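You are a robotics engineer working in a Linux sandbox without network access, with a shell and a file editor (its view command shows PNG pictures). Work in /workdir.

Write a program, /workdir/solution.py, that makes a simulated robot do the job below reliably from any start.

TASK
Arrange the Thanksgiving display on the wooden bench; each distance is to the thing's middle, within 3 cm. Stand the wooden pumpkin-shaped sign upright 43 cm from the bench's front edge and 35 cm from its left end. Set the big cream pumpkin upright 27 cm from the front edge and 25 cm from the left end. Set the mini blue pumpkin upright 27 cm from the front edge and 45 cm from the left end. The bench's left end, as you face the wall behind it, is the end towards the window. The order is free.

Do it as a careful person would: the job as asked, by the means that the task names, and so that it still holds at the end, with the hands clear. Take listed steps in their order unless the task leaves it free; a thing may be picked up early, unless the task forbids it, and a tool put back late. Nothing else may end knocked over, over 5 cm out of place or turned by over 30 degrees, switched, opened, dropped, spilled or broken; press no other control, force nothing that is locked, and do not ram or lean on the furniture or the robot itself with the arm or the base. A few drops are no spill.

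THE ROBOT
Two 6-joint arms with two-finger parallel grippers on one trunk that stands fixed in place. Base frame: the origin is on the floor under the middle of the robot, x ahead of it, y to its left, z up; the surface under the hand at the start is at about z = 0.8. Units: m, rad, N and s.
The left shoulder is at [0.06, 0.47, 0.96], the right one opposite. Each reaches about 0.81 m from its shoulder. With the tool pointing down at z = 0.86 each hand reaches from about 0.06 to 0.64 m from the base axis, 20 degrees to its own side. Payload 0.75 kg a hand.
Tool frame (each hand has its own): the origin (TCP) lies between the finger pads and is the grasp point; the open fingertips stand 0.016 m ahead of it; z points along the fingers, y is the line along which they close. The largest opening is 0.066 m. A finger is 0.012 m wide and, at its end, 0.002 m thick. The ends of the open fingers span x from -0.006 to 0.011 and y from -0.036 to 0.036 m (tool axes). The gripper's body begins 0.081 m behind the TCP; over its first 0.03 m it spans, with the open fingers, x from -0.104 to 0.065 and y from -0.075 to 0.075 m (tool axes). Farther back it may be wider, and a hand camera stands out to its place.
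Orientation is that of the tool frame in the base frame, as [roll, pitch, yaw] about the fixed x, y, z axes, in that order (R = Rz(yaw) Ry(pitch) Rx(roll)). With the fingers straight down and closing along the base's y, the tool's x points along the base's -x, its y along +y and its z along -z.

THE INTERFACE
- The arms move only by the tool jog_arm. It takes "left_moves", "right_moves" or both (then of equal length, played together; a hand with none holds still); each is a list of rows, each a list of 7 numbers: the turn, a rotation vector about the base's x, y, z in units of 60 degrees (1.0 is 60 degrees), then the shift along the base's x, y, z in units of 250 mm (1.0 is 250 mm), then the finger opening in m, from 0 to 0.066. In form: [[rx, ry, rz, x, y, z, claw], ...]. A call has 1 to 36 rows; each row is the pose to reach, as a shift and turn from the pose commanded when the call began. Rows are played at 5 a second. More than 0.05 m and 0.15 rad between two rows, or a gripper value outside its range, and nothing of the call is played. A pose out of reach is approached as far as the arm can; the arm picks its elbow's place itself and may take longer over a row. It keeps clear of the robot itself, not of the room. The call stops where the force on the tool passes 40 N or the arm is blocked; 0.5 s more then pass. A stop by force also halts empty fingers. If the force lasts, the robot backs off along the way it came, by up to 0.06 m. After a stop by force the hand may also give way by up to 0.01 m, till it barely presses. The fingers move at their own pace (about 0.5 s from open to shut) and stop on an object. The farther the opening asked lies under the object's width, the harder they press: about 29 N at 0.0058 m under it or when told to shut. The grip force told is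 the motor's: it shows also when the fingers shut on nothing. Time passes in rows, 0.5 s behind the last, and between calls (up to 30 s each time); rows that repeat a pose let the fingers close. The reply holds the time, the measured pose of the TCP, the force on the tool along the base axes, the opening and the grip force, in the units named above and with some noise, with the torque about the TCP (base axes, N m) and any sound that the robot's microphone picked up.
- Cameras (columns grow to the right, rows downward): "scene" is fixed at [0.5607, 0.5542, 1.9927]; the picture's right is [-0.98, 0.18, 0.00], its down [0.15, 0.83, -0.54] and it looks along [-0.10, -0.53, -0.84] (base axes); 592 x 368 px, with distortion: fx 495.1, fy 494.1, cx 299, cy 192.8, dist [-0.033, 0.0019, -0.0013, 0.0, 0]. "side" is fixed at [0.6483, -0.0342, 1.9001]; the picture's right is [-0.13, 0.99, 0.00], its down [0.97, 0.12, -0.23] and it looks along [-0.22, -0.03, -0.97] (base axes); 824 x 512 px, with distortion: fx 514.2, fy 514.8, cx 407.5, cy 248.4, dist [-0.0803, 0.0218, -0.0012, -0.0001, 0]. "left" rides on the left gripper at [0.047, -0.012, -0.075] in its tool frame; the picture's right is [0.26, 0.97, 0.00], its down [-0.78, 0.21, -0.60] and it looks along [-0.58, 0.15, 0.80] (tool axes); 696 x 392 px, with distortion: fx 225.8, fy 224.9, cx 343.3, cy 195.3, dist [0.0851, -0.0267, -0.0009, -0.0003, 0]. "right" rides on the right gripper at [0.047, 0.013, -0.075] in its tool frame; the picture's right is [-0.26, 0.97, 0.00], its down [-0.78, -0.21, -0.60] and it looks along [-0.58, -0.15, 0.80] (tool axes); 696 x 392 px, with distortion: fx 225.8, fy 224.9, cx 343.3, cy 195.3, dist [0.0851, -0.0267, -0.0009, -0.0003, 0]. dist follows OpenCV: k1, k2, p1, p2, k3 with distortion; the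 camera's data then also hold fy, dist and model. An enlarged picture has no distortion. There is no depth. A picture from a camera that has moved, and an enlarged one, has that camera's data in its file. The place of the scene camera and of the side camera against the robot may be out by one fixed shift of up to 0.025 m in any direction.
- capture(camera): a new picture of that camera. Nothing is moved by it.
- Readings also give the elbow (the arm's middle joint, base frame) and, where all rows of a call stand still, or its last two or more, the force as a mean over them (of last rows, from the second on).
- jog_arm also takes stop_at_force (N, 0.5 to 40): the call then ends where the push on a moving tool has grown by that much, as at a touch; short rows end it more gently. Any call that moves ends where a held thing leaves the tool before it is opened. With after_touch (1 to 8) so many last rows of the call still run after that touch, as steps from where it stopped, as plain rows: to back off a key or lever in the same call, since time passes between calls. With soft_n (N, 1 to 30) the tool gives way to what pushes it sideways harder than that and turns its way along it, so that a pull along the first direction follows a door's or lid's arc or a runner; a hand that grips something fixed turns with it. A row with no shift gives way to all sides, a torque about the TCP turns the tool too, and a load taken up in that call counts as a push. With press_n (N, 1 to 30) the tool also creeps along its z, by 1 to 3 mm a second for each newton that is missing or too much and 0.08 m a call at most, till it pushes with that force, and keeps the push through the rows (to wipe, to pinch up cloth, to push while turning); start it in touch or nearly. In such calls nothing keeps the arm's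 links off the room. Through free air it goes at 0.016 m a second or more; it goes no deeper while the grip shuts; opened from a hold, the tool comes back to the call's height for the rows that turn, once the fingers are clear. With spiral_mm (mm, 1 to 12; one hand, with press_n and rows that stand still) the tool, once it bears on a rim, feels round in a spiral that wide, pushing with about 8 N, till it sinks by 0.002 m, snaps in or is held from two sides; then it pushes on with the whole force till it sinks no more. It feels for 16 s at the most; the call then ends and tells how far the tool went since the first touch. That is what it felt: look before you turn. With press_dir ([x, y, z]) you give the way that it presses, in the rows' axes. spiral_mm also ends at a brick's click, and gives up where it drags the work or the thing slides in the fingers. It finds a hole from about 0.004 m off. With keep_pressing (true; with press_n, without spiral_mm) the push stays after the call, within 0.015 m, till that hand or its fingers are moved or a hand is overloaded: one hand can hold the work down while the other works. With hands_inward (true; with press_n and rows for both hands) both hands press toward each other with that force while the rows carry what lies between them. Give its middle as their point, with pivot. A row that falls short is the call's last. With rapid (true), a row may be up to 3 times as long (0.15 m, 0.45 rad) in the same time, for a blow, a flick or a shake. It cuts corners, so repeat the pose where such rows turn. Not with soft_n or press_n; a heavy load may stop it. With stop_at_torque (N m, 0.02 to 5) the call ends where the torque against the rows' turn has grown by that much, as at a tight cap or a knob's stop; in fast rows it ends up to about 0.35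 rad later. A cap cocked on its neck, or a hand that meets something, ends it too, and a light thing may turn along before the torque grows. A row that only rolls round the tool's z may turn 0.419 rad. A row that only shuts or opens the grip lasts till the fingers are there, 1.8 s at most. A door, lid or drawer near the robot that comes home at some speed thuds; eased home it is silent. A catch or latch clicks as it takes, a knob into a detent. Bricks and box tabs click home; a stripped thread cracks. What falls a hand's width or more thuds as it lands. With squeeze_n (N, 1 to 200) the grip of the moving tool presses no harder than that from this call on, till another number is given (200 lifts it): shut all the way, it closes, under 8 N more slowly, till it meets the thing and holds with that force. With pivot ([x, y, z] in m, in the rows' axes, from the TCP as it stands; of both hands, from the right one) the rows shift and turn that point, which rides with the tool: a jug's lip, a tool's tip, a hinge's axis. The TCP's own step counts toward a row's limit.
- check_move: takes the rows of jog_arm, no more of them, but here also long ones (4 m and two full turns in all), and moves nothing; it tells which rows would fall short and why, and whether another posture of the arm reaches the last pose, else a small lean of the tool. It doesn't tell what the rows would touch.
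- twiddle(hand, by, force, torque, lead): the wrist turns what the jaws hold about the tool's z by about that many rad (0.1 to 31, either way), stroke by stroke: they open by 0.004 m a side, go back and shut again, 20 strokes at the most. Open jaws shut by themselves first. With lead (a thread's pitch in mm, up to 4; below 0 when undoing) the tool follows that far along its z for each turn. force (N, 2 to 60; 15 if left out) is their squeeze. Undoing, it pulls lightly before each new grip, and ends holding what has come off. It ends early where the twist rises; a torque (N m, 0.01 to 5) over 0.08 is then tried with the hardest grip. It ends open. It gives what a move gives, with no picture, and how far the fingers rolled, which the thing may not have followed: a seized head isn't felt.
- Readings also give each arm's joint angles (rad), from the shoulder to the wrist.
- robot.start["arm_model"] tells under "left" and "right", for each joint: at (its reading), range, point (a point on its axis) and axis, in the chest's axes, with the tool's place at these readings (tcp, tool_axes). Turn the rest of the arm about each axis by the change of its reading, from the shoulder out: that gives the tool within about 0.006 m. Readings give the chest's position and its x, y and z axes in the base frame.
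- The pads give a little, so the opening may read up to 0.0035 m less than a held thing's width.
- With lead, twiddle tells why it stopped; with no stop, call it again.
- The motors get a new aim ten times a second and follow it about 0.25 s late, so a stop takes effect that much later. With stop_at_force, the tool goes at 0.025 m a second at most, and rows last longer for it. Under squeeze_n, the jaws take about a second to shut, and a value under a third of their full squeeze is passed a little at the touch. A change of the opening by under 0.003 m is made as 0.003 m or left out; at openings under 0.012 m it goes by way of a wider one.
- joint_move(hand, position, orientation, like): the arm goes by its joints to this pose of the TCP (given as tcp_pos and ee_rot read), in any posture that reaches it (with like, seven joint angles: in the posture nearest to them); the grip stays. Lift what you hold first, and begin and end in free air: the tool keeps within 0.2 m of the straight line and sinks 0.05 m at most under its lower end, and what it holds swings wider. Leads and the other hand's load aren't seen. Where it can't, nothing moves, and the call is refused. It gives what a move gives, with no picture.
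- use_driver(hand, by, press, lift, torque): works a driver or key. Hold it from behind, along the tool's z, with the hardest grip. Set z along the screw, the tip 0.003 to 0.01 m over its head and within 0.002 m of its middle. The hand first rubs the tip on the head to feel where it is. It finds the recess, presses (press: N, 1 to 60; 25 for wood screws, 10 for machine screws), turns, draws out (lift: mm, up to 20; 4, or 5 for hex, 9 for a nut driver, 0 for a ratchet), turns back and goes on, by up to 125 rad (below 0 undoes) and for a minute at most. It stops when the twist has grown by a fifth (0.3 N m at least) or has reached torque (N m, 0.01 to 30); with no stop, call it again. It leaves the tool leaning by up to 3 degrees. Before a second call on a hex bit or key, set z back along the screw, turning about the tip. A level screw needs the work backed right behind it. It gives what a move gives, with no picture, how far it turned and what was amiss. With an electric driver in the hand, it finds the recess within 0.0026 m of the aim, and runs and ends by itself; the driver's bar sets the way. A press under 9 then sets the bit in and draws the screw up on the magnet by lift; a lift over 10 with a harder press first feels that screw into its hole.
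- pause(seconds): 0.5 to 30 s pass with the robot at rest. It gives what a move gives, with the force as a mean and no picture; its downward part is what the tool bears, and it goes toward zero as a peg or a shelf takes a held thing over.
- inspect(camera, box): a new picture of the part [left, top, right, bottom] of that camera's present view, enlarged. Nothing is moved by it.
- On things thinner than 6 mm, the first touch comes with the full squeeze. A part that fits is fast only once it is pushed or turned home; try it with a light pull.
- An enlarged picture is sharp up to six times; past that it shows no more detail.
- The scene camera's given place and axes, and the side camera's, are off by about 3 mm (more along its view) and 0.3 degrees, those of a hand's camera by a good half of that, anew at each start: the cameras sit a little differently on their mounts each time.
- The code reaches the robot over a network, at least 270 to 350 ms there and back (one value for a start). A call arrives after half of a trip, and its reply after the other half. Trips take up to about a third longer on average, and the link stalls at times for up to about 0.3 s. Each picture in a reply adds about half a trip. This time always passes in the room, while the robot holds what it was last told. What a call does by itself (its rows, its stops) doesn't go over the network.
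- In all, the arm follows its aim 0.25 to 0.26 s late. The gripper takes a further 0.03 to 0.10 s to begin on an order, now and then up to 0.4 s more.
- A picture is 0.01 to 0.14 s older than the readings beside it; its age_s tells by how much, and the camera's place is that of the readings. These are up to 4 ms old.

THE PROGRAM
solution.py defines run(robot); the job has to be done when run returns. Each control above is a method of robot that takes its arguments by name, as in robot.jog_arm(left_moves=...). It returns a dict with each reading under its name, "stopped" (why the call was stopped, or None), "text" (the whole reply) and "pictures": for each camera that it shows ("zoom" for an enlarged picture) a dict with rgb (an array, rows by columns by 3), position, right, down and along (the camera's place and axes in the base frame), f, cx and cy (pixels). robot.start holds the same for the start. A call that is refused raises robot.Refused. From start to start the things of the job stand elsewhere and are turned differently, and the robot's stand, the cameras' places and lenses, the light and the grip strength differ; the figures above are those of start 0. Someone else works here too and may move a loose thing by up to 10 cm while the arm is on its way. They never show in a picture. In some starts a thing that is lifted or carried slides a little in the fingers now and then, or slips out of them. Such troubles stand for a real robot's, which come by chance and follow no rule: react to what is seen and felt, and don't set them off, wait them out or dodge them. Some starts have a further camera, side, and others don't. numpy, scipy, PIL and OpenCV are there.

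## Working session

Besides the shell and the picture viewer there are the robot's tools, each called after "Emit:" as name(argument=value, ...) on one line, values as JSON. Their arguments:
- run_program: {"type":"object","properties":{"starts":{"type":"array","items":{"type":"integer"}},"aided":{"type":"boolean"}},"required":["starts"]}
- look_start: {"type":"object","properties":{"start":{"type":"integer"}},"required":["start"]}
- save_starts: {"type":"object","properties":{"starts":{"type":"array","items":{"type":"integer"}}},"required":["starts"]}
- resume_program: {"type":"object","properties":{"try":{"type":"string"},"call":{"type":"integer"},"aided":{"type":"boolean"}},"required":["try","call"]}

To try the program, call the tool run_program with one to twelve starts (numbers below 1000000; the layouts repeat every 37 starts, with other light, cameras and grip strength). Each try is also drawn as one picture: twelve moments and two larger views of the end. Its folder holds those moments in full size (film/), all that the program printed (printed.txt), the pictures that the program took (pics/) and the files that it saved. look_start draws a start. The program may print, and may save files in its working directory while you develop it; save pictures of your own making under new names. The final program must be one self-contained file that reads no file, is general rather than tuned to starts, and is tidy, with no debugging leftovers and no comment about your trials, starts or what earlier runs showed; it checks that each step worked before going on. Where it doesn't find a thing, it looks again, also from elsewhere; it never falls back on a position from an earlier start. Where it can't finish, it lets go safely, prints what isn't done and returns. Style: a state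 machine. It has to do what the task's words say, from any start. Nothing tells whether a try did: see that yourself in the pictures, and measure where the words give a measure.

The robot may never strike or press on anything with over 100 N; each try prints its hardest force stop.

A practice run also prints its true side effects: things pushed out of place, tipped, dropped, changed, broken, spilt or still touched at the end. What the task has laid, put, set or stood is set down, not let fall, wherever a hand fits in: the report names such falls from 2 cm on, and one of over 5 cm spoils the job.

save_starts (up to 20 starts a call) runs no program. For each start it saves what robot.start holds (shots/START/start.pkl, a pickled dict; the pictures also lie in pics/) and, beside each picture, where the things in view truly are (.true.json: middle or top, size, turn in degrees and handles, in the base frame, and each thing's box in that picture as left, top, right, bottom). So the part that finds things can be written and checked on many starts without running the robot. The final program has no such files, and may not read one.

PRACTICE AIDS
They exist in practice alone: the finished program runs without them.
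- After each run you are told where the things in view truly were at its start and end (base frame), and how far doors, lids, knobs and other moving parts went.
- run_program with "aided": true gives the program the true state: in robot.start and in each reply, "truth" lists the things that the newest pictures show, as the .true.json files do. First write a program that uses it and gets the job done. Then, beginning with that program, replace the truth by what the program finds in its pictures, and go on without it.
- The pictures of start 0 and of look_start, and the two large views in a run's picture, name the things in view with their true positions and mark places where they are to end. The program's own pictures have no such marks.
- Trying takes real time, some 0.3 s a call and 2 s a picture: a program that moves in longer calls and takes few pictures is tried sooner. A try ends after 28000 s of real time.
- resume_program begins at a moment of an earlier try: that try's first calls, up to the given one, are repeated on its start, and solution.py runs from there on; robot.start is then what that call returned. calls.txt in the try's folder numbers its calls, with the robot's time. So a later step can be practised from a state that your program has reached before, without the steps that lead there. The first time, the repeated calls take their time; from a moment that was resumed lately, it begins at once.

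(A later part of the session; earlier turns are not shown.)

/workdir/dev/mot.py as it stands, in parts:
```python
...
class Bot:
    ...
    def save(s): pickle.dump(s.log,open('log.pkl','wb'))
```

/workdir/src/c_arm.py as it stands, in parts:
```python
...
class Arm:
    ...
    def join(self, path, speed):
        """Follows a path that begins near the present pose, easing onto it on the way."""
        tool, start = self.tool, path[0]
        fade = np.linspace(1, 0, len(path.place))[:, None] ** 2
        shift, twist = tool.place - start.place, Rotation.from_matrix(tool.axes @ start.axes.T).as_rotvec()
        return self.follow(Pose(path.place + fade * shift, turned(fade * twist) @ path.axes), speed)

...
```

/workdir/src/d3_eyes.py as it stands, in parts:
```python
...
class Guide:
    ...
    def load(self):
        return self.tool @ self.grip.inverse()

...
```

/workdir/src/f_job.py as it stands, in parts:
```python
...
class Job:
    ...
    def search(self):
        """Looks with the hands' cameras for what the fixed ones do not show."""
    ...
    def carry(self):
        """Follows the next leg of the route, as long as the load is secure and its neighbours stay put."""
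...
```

View /workdir/runs/030_start4015/film.png

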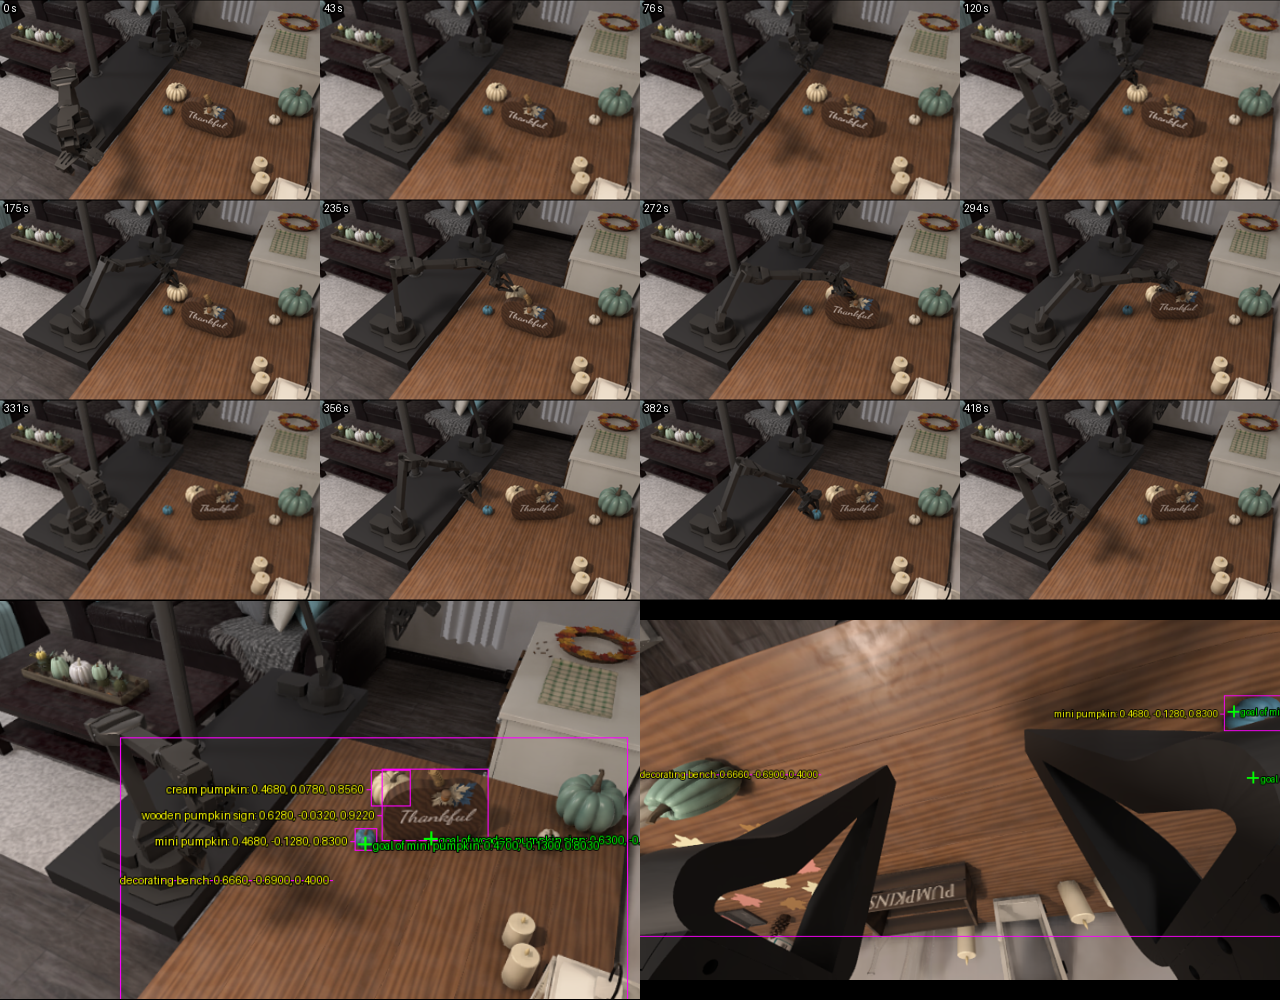

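```bash
cd /workdir && head -5 runs/030_start4015/calls.txt; grep -v -E "^[0-9]+ [0-9.]+ s (jog_arm|capture|inspect)$" runs/030_start4015/calls.txt | head; ls runs/030_start4015/pics | wc -l; ls runs/030_start4015/pics | sed -n '9,40p' | tr '\n' ' '; cat runs/030_start4015/pics/$(ls runs/030_start4015/pics | grep right.json | sed -n 3p); ls runs/030_start4015 runs/030_start4015/film; cat dev/sum.py
```

```text
1 0.2 s capture
2 0.7 s capture
3 4.4 s jog_arm
4 6.2 s jog_arm
5 9.4 s jog_arm
284
001_left.json 001_left.png 002_right.json 002_right.png 007_left.json 007_left.png 010_left.json 010_left.png 013_left.json 013_left.png 015_left.json 015_left.png 018_left.json 018_left.png 021_scene.json 021_scene.png 022_side.json 022_side.png 023_scene.json 023_scene.png 024_side.json 024_side.png 025_zoom.json 025_zoom.png 026_zoom.json 026_zoom.png 031_scene.json 031_scene.png 032_side.json 032_side.png 034_scene.json 034_scene.png {"position": [0.2022, 0.023, 0.9873], "right": [0.0809, 0.98, 0.1819], "down": [0.1481, -0.1923, 0.9701], "along": [0.9856, -0.0516, -0.1608], "f": 225.8, "cx": 343.3, "cy": 195.3, "fy": 224.9, "dist": [0.0851, -0.0267, -0.0009, -0.0003, 0], "model": "radial", "age_s": 0.052}runs/030_start4015:
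calls.txt
film
film.png
pics
printed.txt
solution.py

runs/030_start4015/film:
00_0s.png
01_43s.png
02_76s.png
03_120s.png
04_175s.png
05_235s.png
06_272s.png
07_294s.png
08_331s.png
09_356s.png
10_382s.png
11_418s.png
import sys,re,glob,numpy as np
# one line for each plan of the runs:  sum.py PREFIX
for d in sorted(glob.glob(f'/workdir/runs/{sys.argv[1]}*'),key=lambda d:int(d.split('start')[1])):
    L=[l for l in open(d+'/printed.txt').read().split('\n') if l.strip()]
    print(d.split('/')[-1],[l.strip() for l in L if l.strip().startswith(('END','Not done','Trace'))], re.findall(r'\d+s',''.join(l for l in L if re.match(r'\d+ \d+s',l))[-200:])[-1:])
    parts=re.split(r'\nPLAN ','\n'.join(L))[1:]
    for p in parts:
        h=p.split('\n')[0]; tags=[t for t in re.findall(r'\n\d+ \d+s (\w+) ',p)]
        ws=[float(w) for w in re.findall(r's (?:take|lift|carry|level|set_down) .*? w([\d.]+)',p)]
        loads=re.findall(r'load ([\d.]+) ([\d.]+) .*?est-true \[(.*?)\] yaw (\S+) z (\S+)/(\S+) tilt (\S+)/(\S+)',p)
        why=('' if 'set_down' in tags else ' ENDS@'+([t for t in tags if t not in('rise','park','withdraw','release','search')] or ['-'])[-1])+(' LEVEL' if 'level' in tags else '')+(' MOVED' if 'look True' in p else '')+(' UNSEEN' if re.search('[cw] UNSEEN',p) else '')+(' AHEADFAIL' if 'ahead False' in p else '')+(' SLIP' if 'held thing left' in p else '')+(' FORCE' if 'passed its limit' in p else '')+(' BLOCK' if 'block' in p else '')+(' INSECURE' if 'INSECURE' in p else '')+(' SEARCH' if 'search' in tags else '')
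        if len(sys.argv)>2 and not why: continue
        s=''
        if loads:
            z=[float(l[5]) for l in loads]; ez=[float(l[4])-float(l[5]) for l in loads]
            s=f" z {min(z[1:-1] or z):.0f}..{max(z):.0f} dz {min(ez):.0f}..{max(ez):.0f} tilt {max(float(l[7]) for l in loads):.0f}/{loads[-1][7]} sup {min(float(l[0]) for l in loads):.2f} {min(float(l[1]) for l in loads):.2f} slid {max(int(x) for x in re.findall(r'slid (\d+)',p) or [0])} n{len(loads)}"
        F=max([int(f) for f in re.findall(r' F(\d+)',p)] or [0]); w=[x for x in ws if x<ws[0]+1 or 1]
        h=re.sub(r' (pumpkin|sign)| to \[.*?\]|final=|pitch ','',h).replace('True','fin').replace('False','RELAY')
        print('   ',h,f"w{ws[-1]:.0f}" if ws else '',f'F{F}',s,why)
```

```bash
cd /workdir && python3 dev/sum.py 029 2>&1 | cut -c1-260 | head -70
```

```text
029_start3124 [] ['393s']
    cream left fin 63 az -79>-74 rel 0 D 0.485 yaw -74 w12 F11  z 15..19 dz -4..-2 tilt 1/0 sup 0.49 0.51 slid 5 n7 
    wooden right RELAY 44 az 8>23 rel 8 D 0.486 yaw 15 w16 F11   ENDS@get_clear SLIP
    wooden right RELAY 44 az 24>39 rel 24 D 0.474 yaw 16 w22 F13  z 4..16 dz -1..6 tilt 2/1 sup 0.42 0.49 slid 4 n12 
    wooden left fin 20 az -25>-25 rel -40 D 0.551 yaw 15 w22 F19  z 10..14 dz 2..4 tilt 2/1 sup 0.56 0.31 slid 5 n12 
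029_start3125 ['END cream [-1  2] t0 wooden [-4 -6] t1 mini [-1 -2] t0 tries [2, 3, 1]'] ['493s']
    cream left fin 63 az -124>-99 rel -180 D 0.505 yaw 81  F17   ENDS@align MOVED AHEADFAIL
    cream left fin 72 az -117>-92 rel -180 D 0.511 yaw 88 w12 F17  z 17..19 dz -6..-2 tilt 2/0 sup 0.39 0.39 slid 6 n5 
    wooden right RELAY 38 az 35>35 rel 35 D 0.531 yaw 0 w15 F18  z 8..8 dz 1..1 tilt 2/2 sup 0.52 0.66 slid 1 n1  ENDS@get_clear SLIP
    wooden right RELAY 32 az 34>34 rel 33 D 0.513 yaw 2 w15 F12  z 12..15 dz -1..0 tilt 1/1 sup 0.46 0.65 slid 1 n4  ENDS@get_clear SLIP
    wooden left fin 26 az -40>-30 rel -42 D 0.556 yaw 13 w22 F27  z 6..21 dz -1..1 tilt 2/2 sup 0.48 0.63 slid 2 n12 
    mini right fin 63 az 10>5 rel 10 D 0.502 yaw -5 w56 F10  z 12..14 dz 0..2 tilt 0/0 sup 0.64 0.00 slid 2 n5 
029_start3126 ['END cream [-4  2] t0 wooden [  2 -11] t1 mini [-2  0] t0 tries [2, 3, 1]'] ['540s']
    cream left fin 63 az -67>-57 rel 0 D 0.477 yaw -57 w12 F11  z 1..1 dz 0..0 tilt 1/1 sup 0.49 0.68 slid 1 n1 
    cream left fin 72 az -69>-59 rel 0 D 0.508 yaw -59 w12 F14  z 13..14 dz 0..2 tilt 1/1 sup 0.43 0.66 slid 3 n5 
    wooden right RELAY 26 az 53>83 rel 54 D 0.552 yaw 30 w15 F26  z 4..14 dz 0..2 tilt 5/1 sup 0.52 0.26 slid 2 n3  ENDS@get_clear LEVEL SLIP
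    wooden right RELAY 32 az 24>39 rel 20 D 0.538 yaw 20 w22 F17  z 8..26 dz -4..-1 tilt 3/2 sup 0.38 0.33 slid 7 n12 
    wooden left fin 20 az -31>-31 rel -51 D 0.550 yaw 20 w22 F30  z 6..31 dz -4..-3 tilt 3/1 sup 0.54 0.36 slid 2 n9 
    mini right fin 54 az 10>15 rel 10 D 0.458 yaw 5 w58 F13  z 12..16 dz 0..1 tilt 1/0 sup 0.61 0.67 slid 1 n5 
029_start3127 ['END cream [-5  1] t0 wooden [  1 -10] t1 mini [-5  1] t0 tries [1, 1, 2]'] ['387s']
    cream left fin 63 az -5>-25 rel 0 D 0.519 yaw -25 w12 F20  z 0..9 dz 2..5 tilt 2/0 sup 0.53 0.58 slid 7 n7 
    wooden right fin 32 az 19>49 rel 20 D 0.560 yaw 30 w22 F30  z 1..31 dz -9..1 tilt 4/2 sup 0.45 0.35 slid 9 n20  UNSEEN FORCE
    mini right fin 54 az 10>5 rel 10 D 0.430 yaw -5  F7   ENDS@approach MOVED
    mini right fin 54 az -10>-15 rel -10 D 0.463 yaw -5 w54 F14  z 9..15 dz 0..1 tilt 1/0 sup 0.61 0.62 slid 2 n6 
029_start3128 ['END cream [-2 -1] t0 wooden [ 1 -4] t1 mini [3 3] t0 tries [2, 5, 1]'] ['709s']
    cream left fin 63 az 5>-0 rel -180 D 0.517 yaw 180  F18   ENDS@approach MOVED
    cream left fin 63 az 9>4 rel 170 D 0.501 yaw -166 w12 F16  z 14..16 dz -2..0 tilt 1/0 sup 0.44 0.46 slid 4 n5 
    wooden right RELAY 38 az 7>22 rel 7 D 0.488 yaw 15 w22 F20  z 2..16 dz -2..2 tilt 2/1 sup 0.25 0.47 slid 1 n14 
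    wooden left fin 20 az -27>-27 rel -40 D 0.549 yaw 13 w18 F18  z 8..13 dz 0..4 tilt 3/1 sup 0.22 0.46 slid 4 n6  LEVEL INSECURE
    wooden left fin 26 az -40>-35 rel -54 D 0.557 yaw 19 w19 F15  z 1..20 dz 1..3 tilt 5/1 sup 0.41 0.46 slid 5 n8  LEVEL
    wooden left fin 20 az -21>-26 rel -40 D 0.551 yaw 14 w18 F20  z 5..20 dz 0..3 tilt 4/1 sup 0.21 0.42 slid 3 n5  LEVEL INSECURE
    wooden left fin 26 az -35>-35 rel -54 D 0.557 yaw 19 w22 F21  z 12..16 dz 0..2 tilt 5/1 sup 0.51 0.42 slid 2 n11 
    mini right fin 63 az -10>-10 rel -10 D 0.521 yaw -0 w57 F16  z 12..16 dz 0..1 tilt 1/1 sup 0.64 0.00 slid 1 n6 
029_start3129 ['END cream [-3  4] t0 wooden [ 4 -5] t1 mini [ 0 -3] t0 tries [1, 5, 1]'] ['713s']
    cream left fin 54 az -28>-23 rel 180 D 0.531 yaw 157 w4 F17  z 14..16 dz -2..1 tilt 8/7 sup 0.50 0.45 slid 9 n7 
    wooden right RELAY 38 az 7>7 rel 7 D 0.499 yaw 0 w15 F9   ENDS@get_clear SLIP
    wooden right RELAY 44 az 24>39 rel 24 D 0.450 yaw 15 w22 F12  z 8..20 dz -2..1 tilt 2/1 sup 0.48 0.57 slid 2 n16 
    wooden left fin 20 az -26>-26 rel -40 D 0.548 yaw 15 w22 F17  z 12..19 dz -5..1 tilt 3/3 sup 0.33 0.41 slid 7 n16 
    wooden left fin 20 az -26>-26 rel -40 D 0.548 yaw 14 w15 F17  z 5..10 dz 0..0 tilt 3/1 sup 0.47 0.43 slid 2 n2  ENDS@get_clear SLIP
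    wooden left fin 20 az -26>-26 rel -40 D 0.548 yaw 14 w22 F16  z 16..19 dz -5..-2 tilt 2/0 sup 0.43 0.37 slid 3 n6 
    mini right fin 63 az -10>-5 rel -10 D 0.509 yaw 5 w57 F12  z 11..18 dz -1..0 tilt 1/1 sup 0.64 0.00 slid 1 n7 
029_start3130 ['END cream [1 4] t0 wooden [-3 -6] t1 mini [-2  0] t0 tries [3, 2, 1]'] ['496s']
    cream left fin 63 az -86>-81 rel 0 D 0.492 yaw -81  F12   ENDS@approach MOVED
    cream left fin 54 az -78>-68 rel 10 D 0.519 yaw -78 w12 F14  z 2..2 dz -2..-2 tilt 4/4 sup 0.52 0.45 slid 0 n1 
    cream left fin 54 az -84>-74 rel -10 D 0.526 yaw -64 w18 F19  z 16..18 dz -4..-2 tilt 1/0 sup 0.44 0.43 slid 3 n5 
    wooden right RELAY 38 az 21>21 rel 21 D 0.509 yaw -0 w22 F17  z 13..16 dz -1..1 tilt 1/1 sup 0.44 0.65 slid 2 n9 
    wooden left fin 26 az -43>-33 rel -42 D 0.558 yaw 10 w22 F24  z 10..16 dz -3..2 tilt 3/1 sup 0.51 0.55 slid 6 n12 
    mini right fin 72 az 10>10 rel 10 D 0.514 yaw 0 w56 F16  z 13..15 dz -1..0 tilt 1/1 sup 0.62 0.00 slid 2 n5 
029_start3131 ['END cream [7 1] t0 wooden [-1 -1] t1 mini [0 1] t0 tries [3, 3, 1]'] ['658s']
    cream right RELAY 63 az 28>78 rel 0 D 0.483 yaw 78 w0 F7   ENDS@take SLIP
    cream right RELAY 72 az 42>72 rel 0 D 0.511 yaw 72 w12 F21  z 12..13 dz 0..2 tilt 2/0 sup 0.52 0.43 slid 2 n5 
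    cream left fin 63 az -121>-96 rel -180 D 0.523 yaw 84 w7 F18  z 13..15 dz -1..1 tilt 5/5 sup 0.33 0.33 slid 4 n6 
    wooden right RELAY 38 az 7>22 rel 7 D 0.480 yaw 15 w17 F21  z -1..-1 dz 0..0 tilt 1/1 sup 0.42 0.60 slid 2 n1 
    wooden right RELAY 44 az 23>23 rel 24 D 0.488 yaw -0 w22 F16  z 12..16 dz -1..1 tilt 1/1 sup 0.50 0.61 slid 2 n12 
    wooden left fin 20 az -41>-26 rel -40 D 0.550 yaw 14 w22 F21  z 11..19 dz -2..0 tilt 2/0 sup 0.49 0.61 slid 1 n14 
    mini right fin 72 az -0>-0 rel 0 D 0.521 yaw -0 w56 F14  z 11..15 dz 1..2 tilt 1/0 sup 0.61 0.00 slid 1 n6 
029_start3132 ['END cream [-1  2] t0 wooden [-1 -6] t1 mini [-4  0] t0 tries [2, 2, 1]'] ['452s']
    cream left fin 63 az 35>15 rel -180 D 0.468 yaw -165  F15   ENDS@align MOVED AHEADFAIL
    cream left fin 72 az 44>44 rel -180 D 0.489 yaw -136 w12 F12  z 11..18 dz -5..-1 tilt 1/1 sup 0.46 0.47 slid 2 n6 
    wooden right RELAY 38 az 35>35 rel 35 D 0.503 yaw 0 w22 F18  z 12..15 dz 0..2 tilt 3/1 sup 0.43 0.42 slid 4 n9 
    wooden left fin 32 az -33>-18 rel -33 D 0.528 yaw 14 w22 F16  z 11..17 dz -2..1 tilt 3/1 sup 0.43 0.43 slid 3 n15 
    mini right fin 54 az 20>35 rel 20 D 0.516 yaw 15 w54 F9  z 11..16 dz -1..2 tilt 3/2 sup 0.57 0.00 slid 2 n6 
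029_start3133 ['END cream [ 1 15] t0 wooden [2 3] t1 mini [2 2] t0 tries [2, 3, 1]'] ['453s']
    cream left fin 63 az -51>-51 rel -180 D 0.485 yaw 129  F13   ENDS@align MOVED AHEADFAIL
    cream left fin 54 az -48>-58 rel -180 D 0.458 yaw 122 w7 F14  z 14..18 dz -3..-2 tilt 11/11 sup 0.40 0.42 slid 6 n5 
    wooden right fin 32 az 32>47 rel 33 D 0.570 yaw 15 w15 F9   ENDS@get_clear SLIP
    wooden right fin 20 az 53>63 rel 51 D 0.554 yaw 12 w16 F15  z 10..10 dz 1..2 tilt 4/1 sup 0.51 0.63 slid 2 n2  ENDS@get_clear SLIP
    wooden right fin 32 az 23>48 rel 20 D 0.567 yaw 28 w22 F30  z 14..16 dz -1..1 tilt 1/1 sup 0.44 0.51 slid 3 n9 
    mini right fin 54 az -0>5 rel 0 D 0.440 yaw 5 w55 F11  z 13..18 dz -3..0 tilt 2/1 sup 0.63 0.00 slid 2 n5 
029_start3134 ['END cream [-1 -1] t0 wooden [ 2 -1] t1 mini [-4  0] t0 tries [1, 1, 1]'] ['384s']
```

```bash
cd /workdir && cat > dev/trips.py <<'EOF'
"""Splits an untraced run into arm trips, from its call list and saved hand pictures."""
import sys,glob,json,os,re,numpy as np
from PIL import Image,ImageDraw
tiles=[]
for d in sorted(glob.glob(f'/workdir/runs/{sys.argv[1]}*')):
    calls=[l.split() for l in open(d+'/calls.txt') if l.strip()]
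    pic={int(os.path.basename(f)[:3]):f for f in glob.glob(d+'/pics/*.json') if 'true' not in f and not os.path.basename(f).startswith('000')}
    seq=''.join('j' if c[3]=='jog_arm' else {'left':'L','right':'R','scene':'s','side':'d','zoom':'z'}[pic[int(c[0])].split('_')[-1][:-5]] for c in calls)
    t=np.array([float(c[1]) for c in calls]); out=[]
    # a trip begins: grip, swing, look (scene+side)
    starts=[m.start() for m in re.finditer(r'(?<=[dz])jj+sd(?=j)',seq) if re.search(r'(z|j{2,}sd|sdsd)$',seq[:m.start()]) and (seq[m.start()-1]=='z' or not re.search(r'[LR]sd$',seq[:m.start()]))]
    starts=[a for i,a in enumerate(starts) if not (i and re.fullmatch(r'jj+sd',seq[starts[i-1]:a]))]
    for a,b in zip(starts,starts[1:]+[len(seq)]):
        s=seq[a:b]; held=[a+m.start() for m in re.finditer(r'[LR]sd',s)]
        if not held: out.append('turned back' if not re.search('[LR]',s) else f'no carry({len(re.findall("[LR]",s))})'); continue
        p=[np.array(json.load(open(pic[k+1]))['position']) for k in (held[0],held[-1])]
        out.append(f"{seq[held[0]]}{len(held)} {100*np.linalg.norm((p[1]-p[0])[:2]):.0f}cm")
        im=Image.open(pic[held[-1]+1][:-4]+'png').crop((190,130,500,392)).resize((155,131)); ImageDraw.Draw(im).text((2,2),d[-4:]+' '+out[-1],fill='yellow'); tiles.append(im)
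    print(d[-4:],' | '.join(out))
W=10; M=Image.new('RGB',(155*W,131*((len(tiles)+W-1)//W)))
for i,im in enumerate(tiles): M.paste(im,(155*(i%W),131*(i//W)))
M.save('/workdir/pics/trips.png')
EOF
python3 dev/trips.py 029_start312; echo; python3 dev/trips.py 030
```

```text
Traceback (most recent call last):
  File "/workdir/dev/trips.py", line 8, in <module>
    seq=''.join('j' if c[3]=='jog_arm' else {'left':'L','right':'R','scene':'s','side':'d','zoom':'z'}[pic[int(c[0])].split('_')[-1][:-5]] for c in calls)
  File "/workdir/dev/trips.py", line 8, in <genexpr>
    seq=''.join('j' if c[3]=='jog_arm' else {'left':'L','right':'R','scene':'s','side':'d','zoom':'z'}[pic[int(c[0])].split('_')[-1][:-5]] for c in calls)
                                                                                                       ~~~^^^^^^^^^^^
KeyError: 6
Traceback (most recent call last):
  File "/workdir/dev/trips.py", line 8, in <module>
    seq=''.join('j' if c[3]=='jog_arm' else {'left':'L','right':'R','scene':'s','side':'d','zoom':'z'}[pic[int(c[0])].split('_')[-1][:-5]] for c in calls)
  File "/workdir/dev/trips.py", line 8, in <genexpr>
    seq=''.join('j' if c[3]=='jog_arm' else {'left':'L','right':'R','scene':'s','side':'d','zoom':'z'}[pic[int(c[0])].split('_')[-1][:-5]] for c in calls)
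                                                                                                       ~~~^^^^^^^^^^^
KeyError: 6
```

```bash
cd /workdir && sed -n 1,36p runs/030_start4015/calls.txt | tr '\n' ';'; echo; grep -c -E "capture|inspect" runs/030_start4015/calls.txt; ls runs/030_start4015/pics/*.png | grep -v /000_ | wc -l; ls runs/030_start4015/pics/*.png | xargs -n1 basename | tr '\n' ' '
```

```text
1 0.2 s capture;2 0.7 s capture;3 4.4 s jog_arm;4 6.2 s jog_arm;5 9.4 s jog_arm;6 9.7 s capture;7 14.5 s jog_arm;8 14.8 s capture;9 19.6 s jog_arm;10 20.0 s capture;11 23.0 s jog_arm;12 23.4 s capture;13 26.6 s jog_arm;14 26.9 s capture;15 32.1 s jog_arm;16 32.4 s capture;17 32.9 s capture;18 35.8 s capture;19 36.3 s capture;20 37.9 s inspect;21 38.4 s inspect;22 43.4 s jog_arm;23 50.2 s jog_arm;24 50.5 s capture;25 51.0 s capture;26 54.7 s jog_arm;27 55.0 s capture;28 55.5 s capture;29 56.1 s capture;30 59.2 s jog_arm;31 59.6 s capture;32 62.0 s jog_arm;33 62.4 s capture;34 65.2 s jog_arm;35 65.5 s capture;36 68.4 s jog_arm;
138
138
000_left.png 000_right.png 000_scene.png 000_side.png 001_left.png 002_right.png 007_left.png 010_left.png 013_left.png 015_left.png 018_left.png 021_scene.png 022_side.png 023_scene.png 024_side.png 025_zoom.png 026_zoom.png 031_scene.png 032_side.png 034_scene.png 035_side.png 036_left.png 038_left.png 041_left.png 043_left.png 052_scene.png 053_side.png 054_zoom.png 055_zoom.png 060_scene.png 061_side.png 063_scene.png 064_side.png 065_left.png 067_left.png 070_left.png 072_left.png 081_scene.png 082_side.png 083_zoom.png 084_zoom.png 088_scene.png 089_side.png 091_scene.png 092_side.png 093_right.png 095_right.png 097_right.png 100_right.png 103_right.png 104_scene.png 105_side.png 107_right.png 108_scene.png 109_side.png 111_right.png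 112_scene.png 113_side.png 115_right.png 116_scene.png 117_side.png 121_right.png 122_scene.png 123_side.png 131_scene.png 132_side.png 133_zoom.png 134_zoom.png 138_scene.png 139_side.png 141_scene.png 142_side.png 143_right.png 145_right.png 147_right.png 152_right.png 155_right.png 156_scene.png 157_side.png 159_right.png 160_scene.png 161_side.png 163_right.png 164_scene.png 165_side.png 167_right.png 168_scene.png 169_side.png 171_right.png 172_scene.png 173_side.png 175_right.png 176_scene.png 177_side.png 179_right.png 180_scene.png 181_side.png 183_right.png 184_scene.png 185_side.png 187_right.png 188_scene.png 189_side.png 191_right.png 192_scene.png 193_side.png 195_right.png 196_scene.png 197_side.png 199_right.png 200_scene.png 201_side.png 206_right.png 207_scene.png 208_side.png 215_scene.png 216_side.png 220_scene.png 221_side.png 223_scene.png 224_side.png 225_right.png 227_right.png 229_right.png 231_right.png 234_right.png 235_scene.png 236_side.png 238_right.png 239_scene.png 240_side.png 242_right.png 243_scene.png 244_side.png 246_right.png 247_scene.png 248_side.png 253_right.png 254_scene.png 255_side.png 261_scene.png 262_side.png 
```

```bash
cd /workdir && python3 - <<'EOF'
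p='dev/trips.py'; s=open(p).read()
s=s.replace("""    seq=''.join(""","""    pic=dict(zip([int(c[0]) for c in calls if c[3]!='jog_arm'],[pic[k] for k in sorted(pic)]))
    seq=''.join(""",1)
open(p,'w').write(s)
EOF
python3 dev/trips.py 029_start312; echo; python3 dev/trips.py 030
```

```text
3124 L7 23cm | R1 0cm | R12 11cm | L12 19cm
3125 no carry(2) | L5 7cm | R3 4cm | R5 9cm | L12 10cm | R5 12cm
3126 L2 0cm | L5 10cm | R6 5cm | R12 9cm | L9 6cm | R5 12cm
3127 L7 14cm | R20 8cm | turned back | R6 16cm
3128 turned back | L5 13cm | R14 16cm | L8 3cm | L10 1cm | L7 1cm | L11 15cm | R6 21cm
3129 L7 24cm | R1 0cm | R16 21cm | L16 24cm | L4 3cm | L6 3cm | R7 22cm

4000 R7 11cm | L2 0cm | L8 17cm | R26 27cm | R8 32cm
4003 R5 13cm | L6 19cm | R13 10cm | R7 7cm | R21 30cm | R8 28cm
4006 L2 0cm | L6 23cm | R13 15cm | L12 19cm | R6 18cm
4009 L7 0cm | L7 6cm | L6 21cm | R19 28cm | L14 20cm | R7 24cm
4012 L7 23cm | R11 13cm | L15 21cm | R6 20cm
4015 no carry(4) | no carry(4) | R5 13cm | R13 8cm | R5 11cm
4018 L5 13cm | R11 14cm | L7 3cm | L16 9cm | R5 12cm
4021 no carry(2) | L2 6cm | L5 15cm | R6 3cm | R2 2cm | R9 11cm | R6 14cm
4024 L8 22cm | R13 7cm | L13 21cm | turned back | L6 13cm
4027 L7 20cm | R14 20cm | L18 24cm | turned back | R5 14cm
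4030 L9 30cm | R16 28cm | L19 20cm | R8 28cm
4033 L8 22cm | R18 28cm | L11 12cm | R6 22cm
```

View /workdir/pics/trips.png

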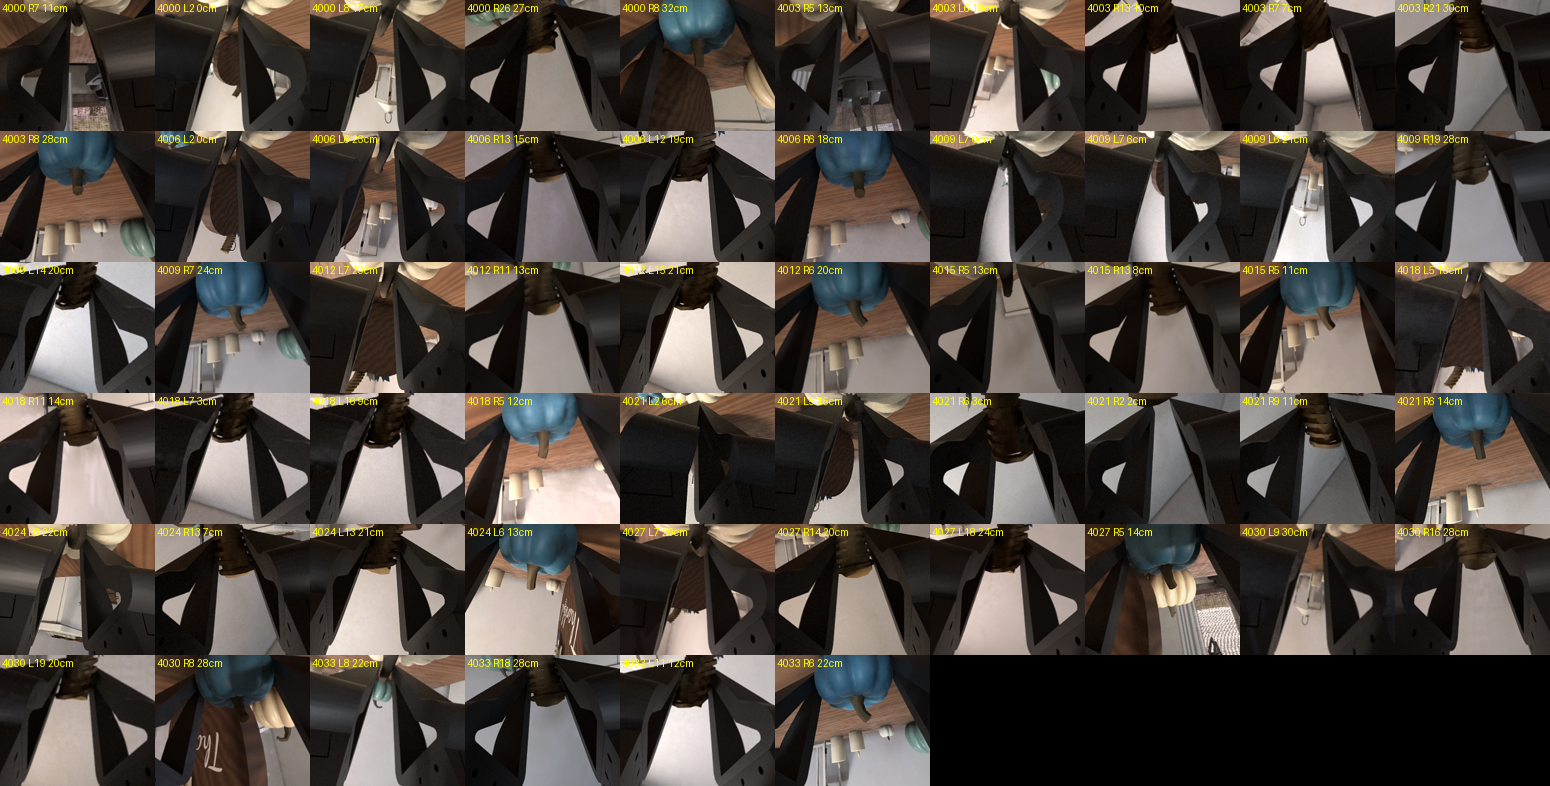

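```bash
cd /workdir && sed -n 29,86p runs/030_start4015/calls.txt | awk '{printf "%s:%s%s ",$1,$2,substr($4,1,1)}'; echo; python3 - <<'EOF'
from PIL import Image,ImageDraw
import json
d='runs/030_start4015/pics/'
names=['036_left','041_left','043_left','065_left','070_left','072_left','026_zoom','055_zoom','084_zoom']
M=Image.new('RGB',(3*520,3*293))
for i,n in enumerate(names):
    im=Image.open(d+n+'.png').convert('RGB'); im.thumbnail((520,293)); ImageDraw.Draw(im).text((3,3),n,fill='yellow'); M.paste(im,(520*(i%3),293*(i//3)))
    j=json.load(open(d+n+'.json')); print(n,j['position'],j['along'])
M.save('pics/z.png')
EOF
```

```text
29:56.1c 30:59.2j 31:59.6c 32:62.0j 33:62.4c 34:65.2j 35:65.5c 36:68.4j 37:72.2j 38:76.5j 39:79.5j 40:86.6j 41:86.9c 42:87.5c 43:88.0i 44:88.5i 45:94.1j 46:101.1j 47:101.5c 48:102.0c 49:105.6j 50:105.9c 51:106.4c 52:107.0c 53:109.9j 54:110.2c 55:112.6j 56:113.0c 57:115.8j 58:116.2c 59:120.2j 60:123.7j 61:127.9j 62:131.0j 63:138.0j 64:138.3c 65:138.8c 66:139.4i 67:140.0i 68:144.9j 69:152.6j 70:152.9c 71:153.4c 72:157.5j 73:157.8c 74:158.3c 75:158.8c 76:161.9j 77:162.2c 78:164.8j 79:165.2c 80:168.1j 81:168.4c 82:171.8j 83:174.3j 84:174.6c 85:175.1c 86:175.6c 
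036_left [0.229, 0.0218, 1.0322] [0.8792, 0.157, -0.4498]
041_left [0.2442, 0.0345, 0.9739] [0.8663, 0.1436, -0.4784]
043_left [0.2569, 0.0357, 0.95] [0.8657, 0.1495, -0.4777]
065_left [0.2337, 0.039, 1.0322] [0.8902, 0.0056, -0.4556]
070_left [0.2484, 0.0476, 0.9754] [0.8822, 0.0154, -0.4706]
072_left [0.2605, 0.0462, 0.9508] [0.8843, 0.0221, -0.4664]
026_zoom [0.1142, -0.0823, 1.8484] [0.3258, 0.0905, -0.9411]
055_zoom [0.1142, -0.0823, 1.8484] [0.3258, 0.0905, -0.9411]
084_zoom [0.1142, -0.0823, 1.8484] [0.3258, 0.0905, -0.9411]
```

View /workdir/pics/z.png

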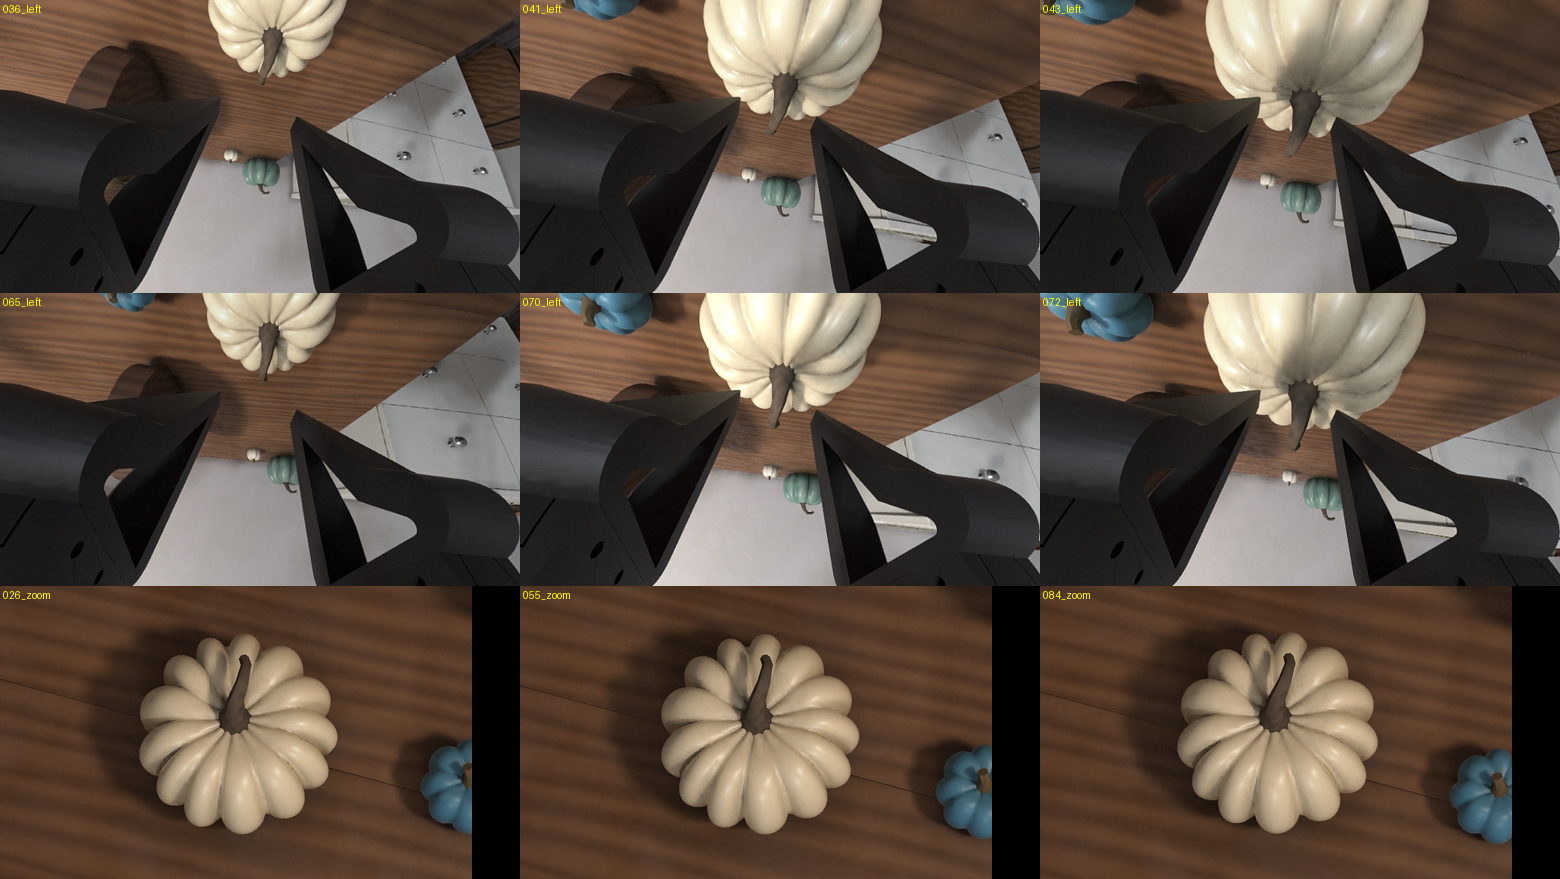

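Emit:
run_program(starts=[4001,4004,4007,4010,4013,4016,4019,4022,4025,4028,4031,4034])

```text
start 4001: the program ran to its end; ended at 460 s after 306 calls; force stops 0; side effects: none; picture: runs/031_start4001/film.png
truly, at the start (base frame, m): wooden pumpkin sign middle [0.626, -0.424, 0.922], turned 0.0 degrees; decorating bench middle [0.666, -0.69, 0.4], turned 0.0 degrees; cream pumpkin middle [0.371, -0.227, 0.856], turned 88.0 degrees; mini pumpkin middle [0.392, -0.44, 0.83], turned -110.0 degrees
truly, at the end (base frame, m): wooden pumpkin sign middle [0.633, -0.029, 0.922], turned 62.0 degrees; decorating bench middle [0.666, -0.69, 0.4], turned 0.0 degrees; cream pumpkin middle [0.466, 0.073, 0.856], turned 140.0 degrees; mini pumpkin middle [0.468, -0.13, 0.83], turned -106.0 degrees
truly, parts that move: lantern door turns from 0 (shut) to 120 (open) degrees: 0 at the start, 0 to 0 on the way, 0 at the end

start 4004: the program ran to its end; ended at 456 s after 291 calls; force stops 0; side effects: none; picture: runs/031_start4004/film.png
truly, at the start (base frame, m): wooden pumpkin sign middle [0.445, -0.18, 0.922], turned 0.0 degrees; decorating bench middle [0.666, -0.64, 0.4], turned 0.0 degrees; cream pumpkin middle [0.286, -0.011, 0.856], turned -4.0 degrees; mini pumpkin middle [0.249, -0.168, 0.83], turned 152.0 degrees; left bench drawer middle [0.407, -0.027, 0.669], slid to 0.0 (shut 0.0, open 0.36)
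truly, at the end (base frame, m): wooden pumpkin sign middle [0.625, 0.019, 0.922], turned 15.0 degrees; decorating bench middle [0.666, -0.64, 0.4], turned 0.0 degrees; cream pumpkin middle [0.467, 0.12, 0.856], turned 2.0 degrees; mini pumpkin middle [0.473, -0.079, 0.83], turned 150.0 degrees
truly, parts that move: left bench drawer slides from 0 (shut) to 360 (open) mm: 0 at the start, 0 to 0 on the way, 0 at the end

start 4007: the program ran to its end; ended at 552 s after 354 calls; force stops 0; side effects: none; picture: runs/031_start4007/film.png
truly, at the start (base frame, m): wooden pumpkin sign middle [0.66, -0.34, 0.922], turned 0.0 degrees; decorating bench middle [0.666, -0.64, 0.4], turned 0.0 degrees; cream pumpkin middle [0.352, -0.163, 0.856], turned 15.0 degrees; mini pumpkin middle [0.384, -0.319, 0.83], turned 149.0 degrees
truly, at the end (base frame, m): wooden pumpkin sign middle [0.63, 0.013, 0.922], turned 14.0 degrees; decorating bench middle [0.666, -0.64, 0.4], turned 0.0 degrees; cream pumpkin middle [0.464, 0.115, 0.856], turned 23.0 degrees; mini pumpkin middle [0.469, -0.08, 0.83], turned 166.0 degrees
truly, parts that move: lantern door turns from 0 (shut) to 120 (open) degrees: 0 at the start, 0 to 0 on the way, 0 at the end

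start 4010: the program ran to its end; ended at 477 s after 323 calls; force stops 7, the hardest at 40 N; side effects: none; picture: runs/031_start4010/film.png
truly, at the start (base frame, m): wooden pumpkin sign middle [0.587, -0.065, 0.922], turned 0.0 degrees; decorating bench middle [0.666, -0.59, 0.4], turned 0.0 degrees; cream pumpkin middle [0.359, 0.141, 0.856], turned 107.0 degrees; mini pumpkin middle [0.35, -0.075, 0.83], turned -5.0 degrees
truly, at the end (base frame, m): wooden pumpkin sign middle [0.627, 0.068, 0.922], turned 12.0 degrees; decorating bench middle [0.666, -0.59, 0.4], turned 0.0 degrees; cream pumpkin middle [0.467, 0.173, 0.856], turned 91.0 degrees; mini pumpkin middle [0.472, -0.028, 0.83], turned 4.0 degrees
truly, parts that move: middle bench drawer slides from 0 (shut) to 360 (open) mm: 0 at the start, 0 to 0 on the way, 0 at the end

start 4013: the program ran to its end; ended at 449 s after 281 calls; force stops 4, the hardest at 40 N; side effects: none; picture: runs/031_start4013/film.png
truly, at the start (base frame, m): wooden pumpkin sign middle [0.604, -0.139, 0.922], turned 0.0 degrees; decorating bench middle [0.666, -0.64, 0.4], turned 0.0 degrees; cream pumpkin middle [0.357, 0.041, 0.856], turned -34.0 degrees; mini pumpkin middle [0.355, -0.096, 0.83], turned -21.0 degrees; tall foam gourd middle [0.35, -1.0, 0.869], turned 0.0 degrees
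truly, at the end (base frame, m): wooden pumpkin sign middle [0.619, 0.011, 0.922], turned 14.0 degrees; decorating bench middle [0.666, -0.64, 0.4], turned 0.0 degrees; cream pumpkin middle [0.47, 0.118, 0.856], turned -6.0 degrees; mini pumpkin middle [0.471, -0.08, 0.83], turned -16.0 degrees

start 4016: the program ran to its end; ended at 547 s after 347 calls; force stops 0; side effects: none; picture: runs/031_start4016/film.png
truly, at the start (base frame, m): wooden pumpkin sign middle [0.576, -0.188, 0.922], turned 0.0 degrees; decorating bench middle [0.666, -0.64, 0.4], turned 0.0 degrees; cream pumpkin middle [0.298, -0.004, 0.856], turned 93.0 degrees; mini pumpkin middle [0.293, -0.19, 0.83], turned 65.0 degrees; tall foam gourd middle [0.35, -1.0, 0.869], turned 0.0 degrees; tall foam gourd middle [0.35, -1.151, 0.869], turned 0.0 degrees; fabric maple leaf middle [0.515, -1.063, 0.8], its own corners [[0.556, -1.049, 0.8], [0.478, -1.039, 0.8], [0.469, -1.083, 0.8], [0.554, -1.094, 0.8]], 100% lying open
truly, at the end (base frame, m): wooden pumpkin sign middle [0.634, 0.017, 0.922], turned 15.0 degrees; decorating bench middle [0.666, -0.64, 0.4], turned 0.0 degrees; cream pumpkin middle [0.471, 0.118, 0.856], turned 71.0 degrees; mini pumpkin middle [0.468, -0.082, 0.83], turned 71.0 degrees

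start 4019: the program ran to its end; ended at 527 s after 345 calls; force stops 0; side effects: none; picture: runs/031_start4019/film.png
truly, at the start (base frame, m): wooden pumpkin sign middle [0.612, -0.244, 0.922], turned 0.0 degrees; decorating bench middle [0.666, -0.64, 0.4], turned 0.0 degrees; cream pumpkin middle [0.352, -0.084, 0.856], turned -64.0 degrees; mini pumpkin middle [0.339, -0.231, 0.83], turned 151.0 degrees; tall foam gourd middle [0.35, -1.0, 0.869], turned 0.0 degrees; tall foam gourd middle [0.35, -1.151, 0.869], turned 0.0 degrees; left bench drawer middle [0.407, -0.027, 0.669], slid to 0.0 (shut 0.0, open 0.36); fabric maple leaf middle [0.515, -1.063, 0.8], its own corners [[0.556, -1.049, 0.8], [0.478, -1.039, 0.8], [0.469, -1.083, 0.8], [0.554, -1.094, 0.8]], 100% lying open
truly, at the end (base frame, m): wooden pumpkin sign middle [0.625, 0.01, 0.922], turned 15.0 degrees; decorating bench middle [0.666, -0.64, 0.4], turned 0.0 degrees; cream pumpkin middle [0.469, 0.121, 0.856], turned -81.0 degrees; mini pumpkin middle [0.472, -0.082, 0.83], turned 166.0 degrees
truly, parts that move: left bench drawer slides from 0 (shut) to 360 (open) mm: 0 at the start, 0 to 0 on the way, 0 at the end

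start 4022: the program ran to its end; ended at 555 s after 348 calls; force stops 0; side effects: none; picture: runs/031_start4022/film.png
truly, at the start (base frame, m): wooden pumpkin sign middle [0.578, -0.272, 0.922], turned 0.0 degrees; decorating bench middle [0.666, -0.64, 0.4], turned 0.0 degrees; cream pumpkin middle [0.371, -0.105, 0.856], turned -164.0 degrees; mini pumpkin middle [0.337, -0.259, 0.83], turned 14.0 degrees; tall foam gourd middle [0.35, -1.0, 0.869], turned 0.0 degrees
truly, at the end (base frame, m): wooden pumpkin sign middle [0.633, 0.009, 0.922], turned 15.0 degrees; decorating bench middle [0.666, -0.64, 0.4], turned 0.0 degrees; cream pumpkin middle [0.47, 0.117, 0.856], turned -165.0 degrees; mini pumpkin middle [0.469, -0.08, 0.83], turned 31.0 degrees

start 4025: the program ran to its end; ended at 454 s after 270 calls; force stops 0; side effects: none; picture: runs/031_start4025/film.png
truly, at the start (base frame, m): wooden pumpkin sign middle [0.541, -0.201, 0.922], turned 0.0 degrees; decorating bench middle [0.666, -0.64, 0.4], turned 0.0 degrees; cream pumpkin middle [0.271, -0.007, 0.856], turned 33.0 degrees; mini pumpkin middle [0.304, -0.166, 0.83], turned 106.0 degrees
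truly, at the end (base frame, m): wooden pumpkin sign middle [0.628, 0.014, 0.922], turned 14.0 degrees; decorating bench middle [0.666, -0.64, 0.4], turned 0.0 degrees; cream pumpkin middle [0.478, 0.125, 0.856], turned 42.0 degrees; mini pumpkin middle [0.472, -0.08, 0.83], turned 119.0 degrees

start 4028: the program ran to its end; ended at 444 s after 266 calls; force stops 0; side effects: none; picture: runs/031_start4028/film.png
truly, at the start (base frame, m): wooden pumpkin sign middle [0.603, -0.145, 0.922], turned 0.0 degrees; decorating bench middle [0.666, -0.54, 0.4], turned 0.0 degrees; cream pumpkin middle [0.353, 0.028, 0.856], turned -60.0 degrees; mini pumpkin middle [0.367, -0.154, 0.83], turned 163.0 degrees; tall foam gourd middle [0.35, -0.9, 0.869], turned 0.0 degrees; tall foam gourd middle [0.35, -1.051, 0.869], turned 0.0 degrees; fabric maple leaf middle [0.515, -0.963, 0.8], its own corners [[0.556, -0.949, 0.8], [0.478, -0.939, 0.8], [0.469, -0.983, 0.8], [0.554, -0.994, 0.8]], 100% lying open
truly, at the end (base frame, m): wooden pumpkin sign middle [0.626, 0.113, 0.922], turned 14.0 degrees; decorating bench middle [0.666, -0.54, 0.4], turned 0.0 degrees; cream pumpkin middle [0.47, 0.218, 0.856], turned -71.0 degrees; mini pumpkin middle [0.469, 0.027, 0.83], turned 145.0 degrees; tall foam gourd middle [0.35, -0.9, 0.869], turned 0.0 degrees

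start 4031: the program ran to its end; ended at 559 s after 378 calls; force stops 17, the hardest at 40 N; side effects: none; picture: runs/031_start4031/film.png
truly, at the start (base frame, m): wooden pumpkin sign middle [0.66, -0.085, 0.922], turned 0.0 degrees; decorating bench middle [0.666, -0.64, 0.4], turned 0.0 degrees; cream pumpkin middle [0.346, 0.117, 0.856], turned -68.0 degrees; mini pumpkin middle [0.367, -0.076, 0.83], turned -23.0 degrees
truly, at the end (base frame, m): wooden pumpkin sign middle [0.629, 0.015, 0.922], turned 33.0 degrees; decorating bench middle [0.666, -0.64, 0.4], turned 0.0 degrees; cream pumpkin middle [0.47, 0.121, 0.856], turned -13.0 degrees; mini pumpkin middle [0.472, -0.081, 0.83], turned -28.0 degrees

start 4034: the program ran to its end; ended at 564 s after 364 calls; force stops 0; side effects: none; picture: runs/031_start4034/film.png
truly, at the start (base frame, m): wooden pumpkin sign middle [0.637, -0.164, 0.922], turned 0.0 degrees; decorating bench middle [0.666, -0.54, 0.4], turned 0.0 degrees; cream pumpkin middle [0.321, 0.02, 0.856], turned -36.0 degrees; mini pumpkin middle [0.34, -0.174, 0.83], turned 137.0 degrees; tall foam gourd middle [0.35, -0.9, 0.869], turned 0.0 degrees; tall foam gourd middle [0.35, -1.051, 0.869], turned 0.0 degrees; fabric maple leaf middle [0.515, -0.963, 0.8], its own corners [[0.556, -0.949, 0.8], [0.478, -0.939, 0.8], [0.469, -0.983, 0.8], [0.554, -0.994, 0.8]], 100% lying open
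truly, at the end (base frame, m): wooden pumpkin sign middle [0.62, 0.113, 0.922], turned 10.0 degrees; decorating bench middle [0.666, -0.54, 0.4], turned 0.0 degrees; cream pumpkin middle [0.457, 0.226, 0.856], turned -23.0 degrees; mini pumpkin middle [0.468, 0.033, 0.83], turned 108.0 degrees; tall foam gourd middle [0.35, -0.9, 0.869], turned 0.0 degrees
truly, parts that move: left bench drawer slides from 0 (shut) to 360 (open) mm: 0 at the start, 0 to 0 on the way, 0 at the end; lantern door turns from 0 (shut) to 120 (open) degrees: 0 at the start, 0 to 0 on the way, 0 at the end
```

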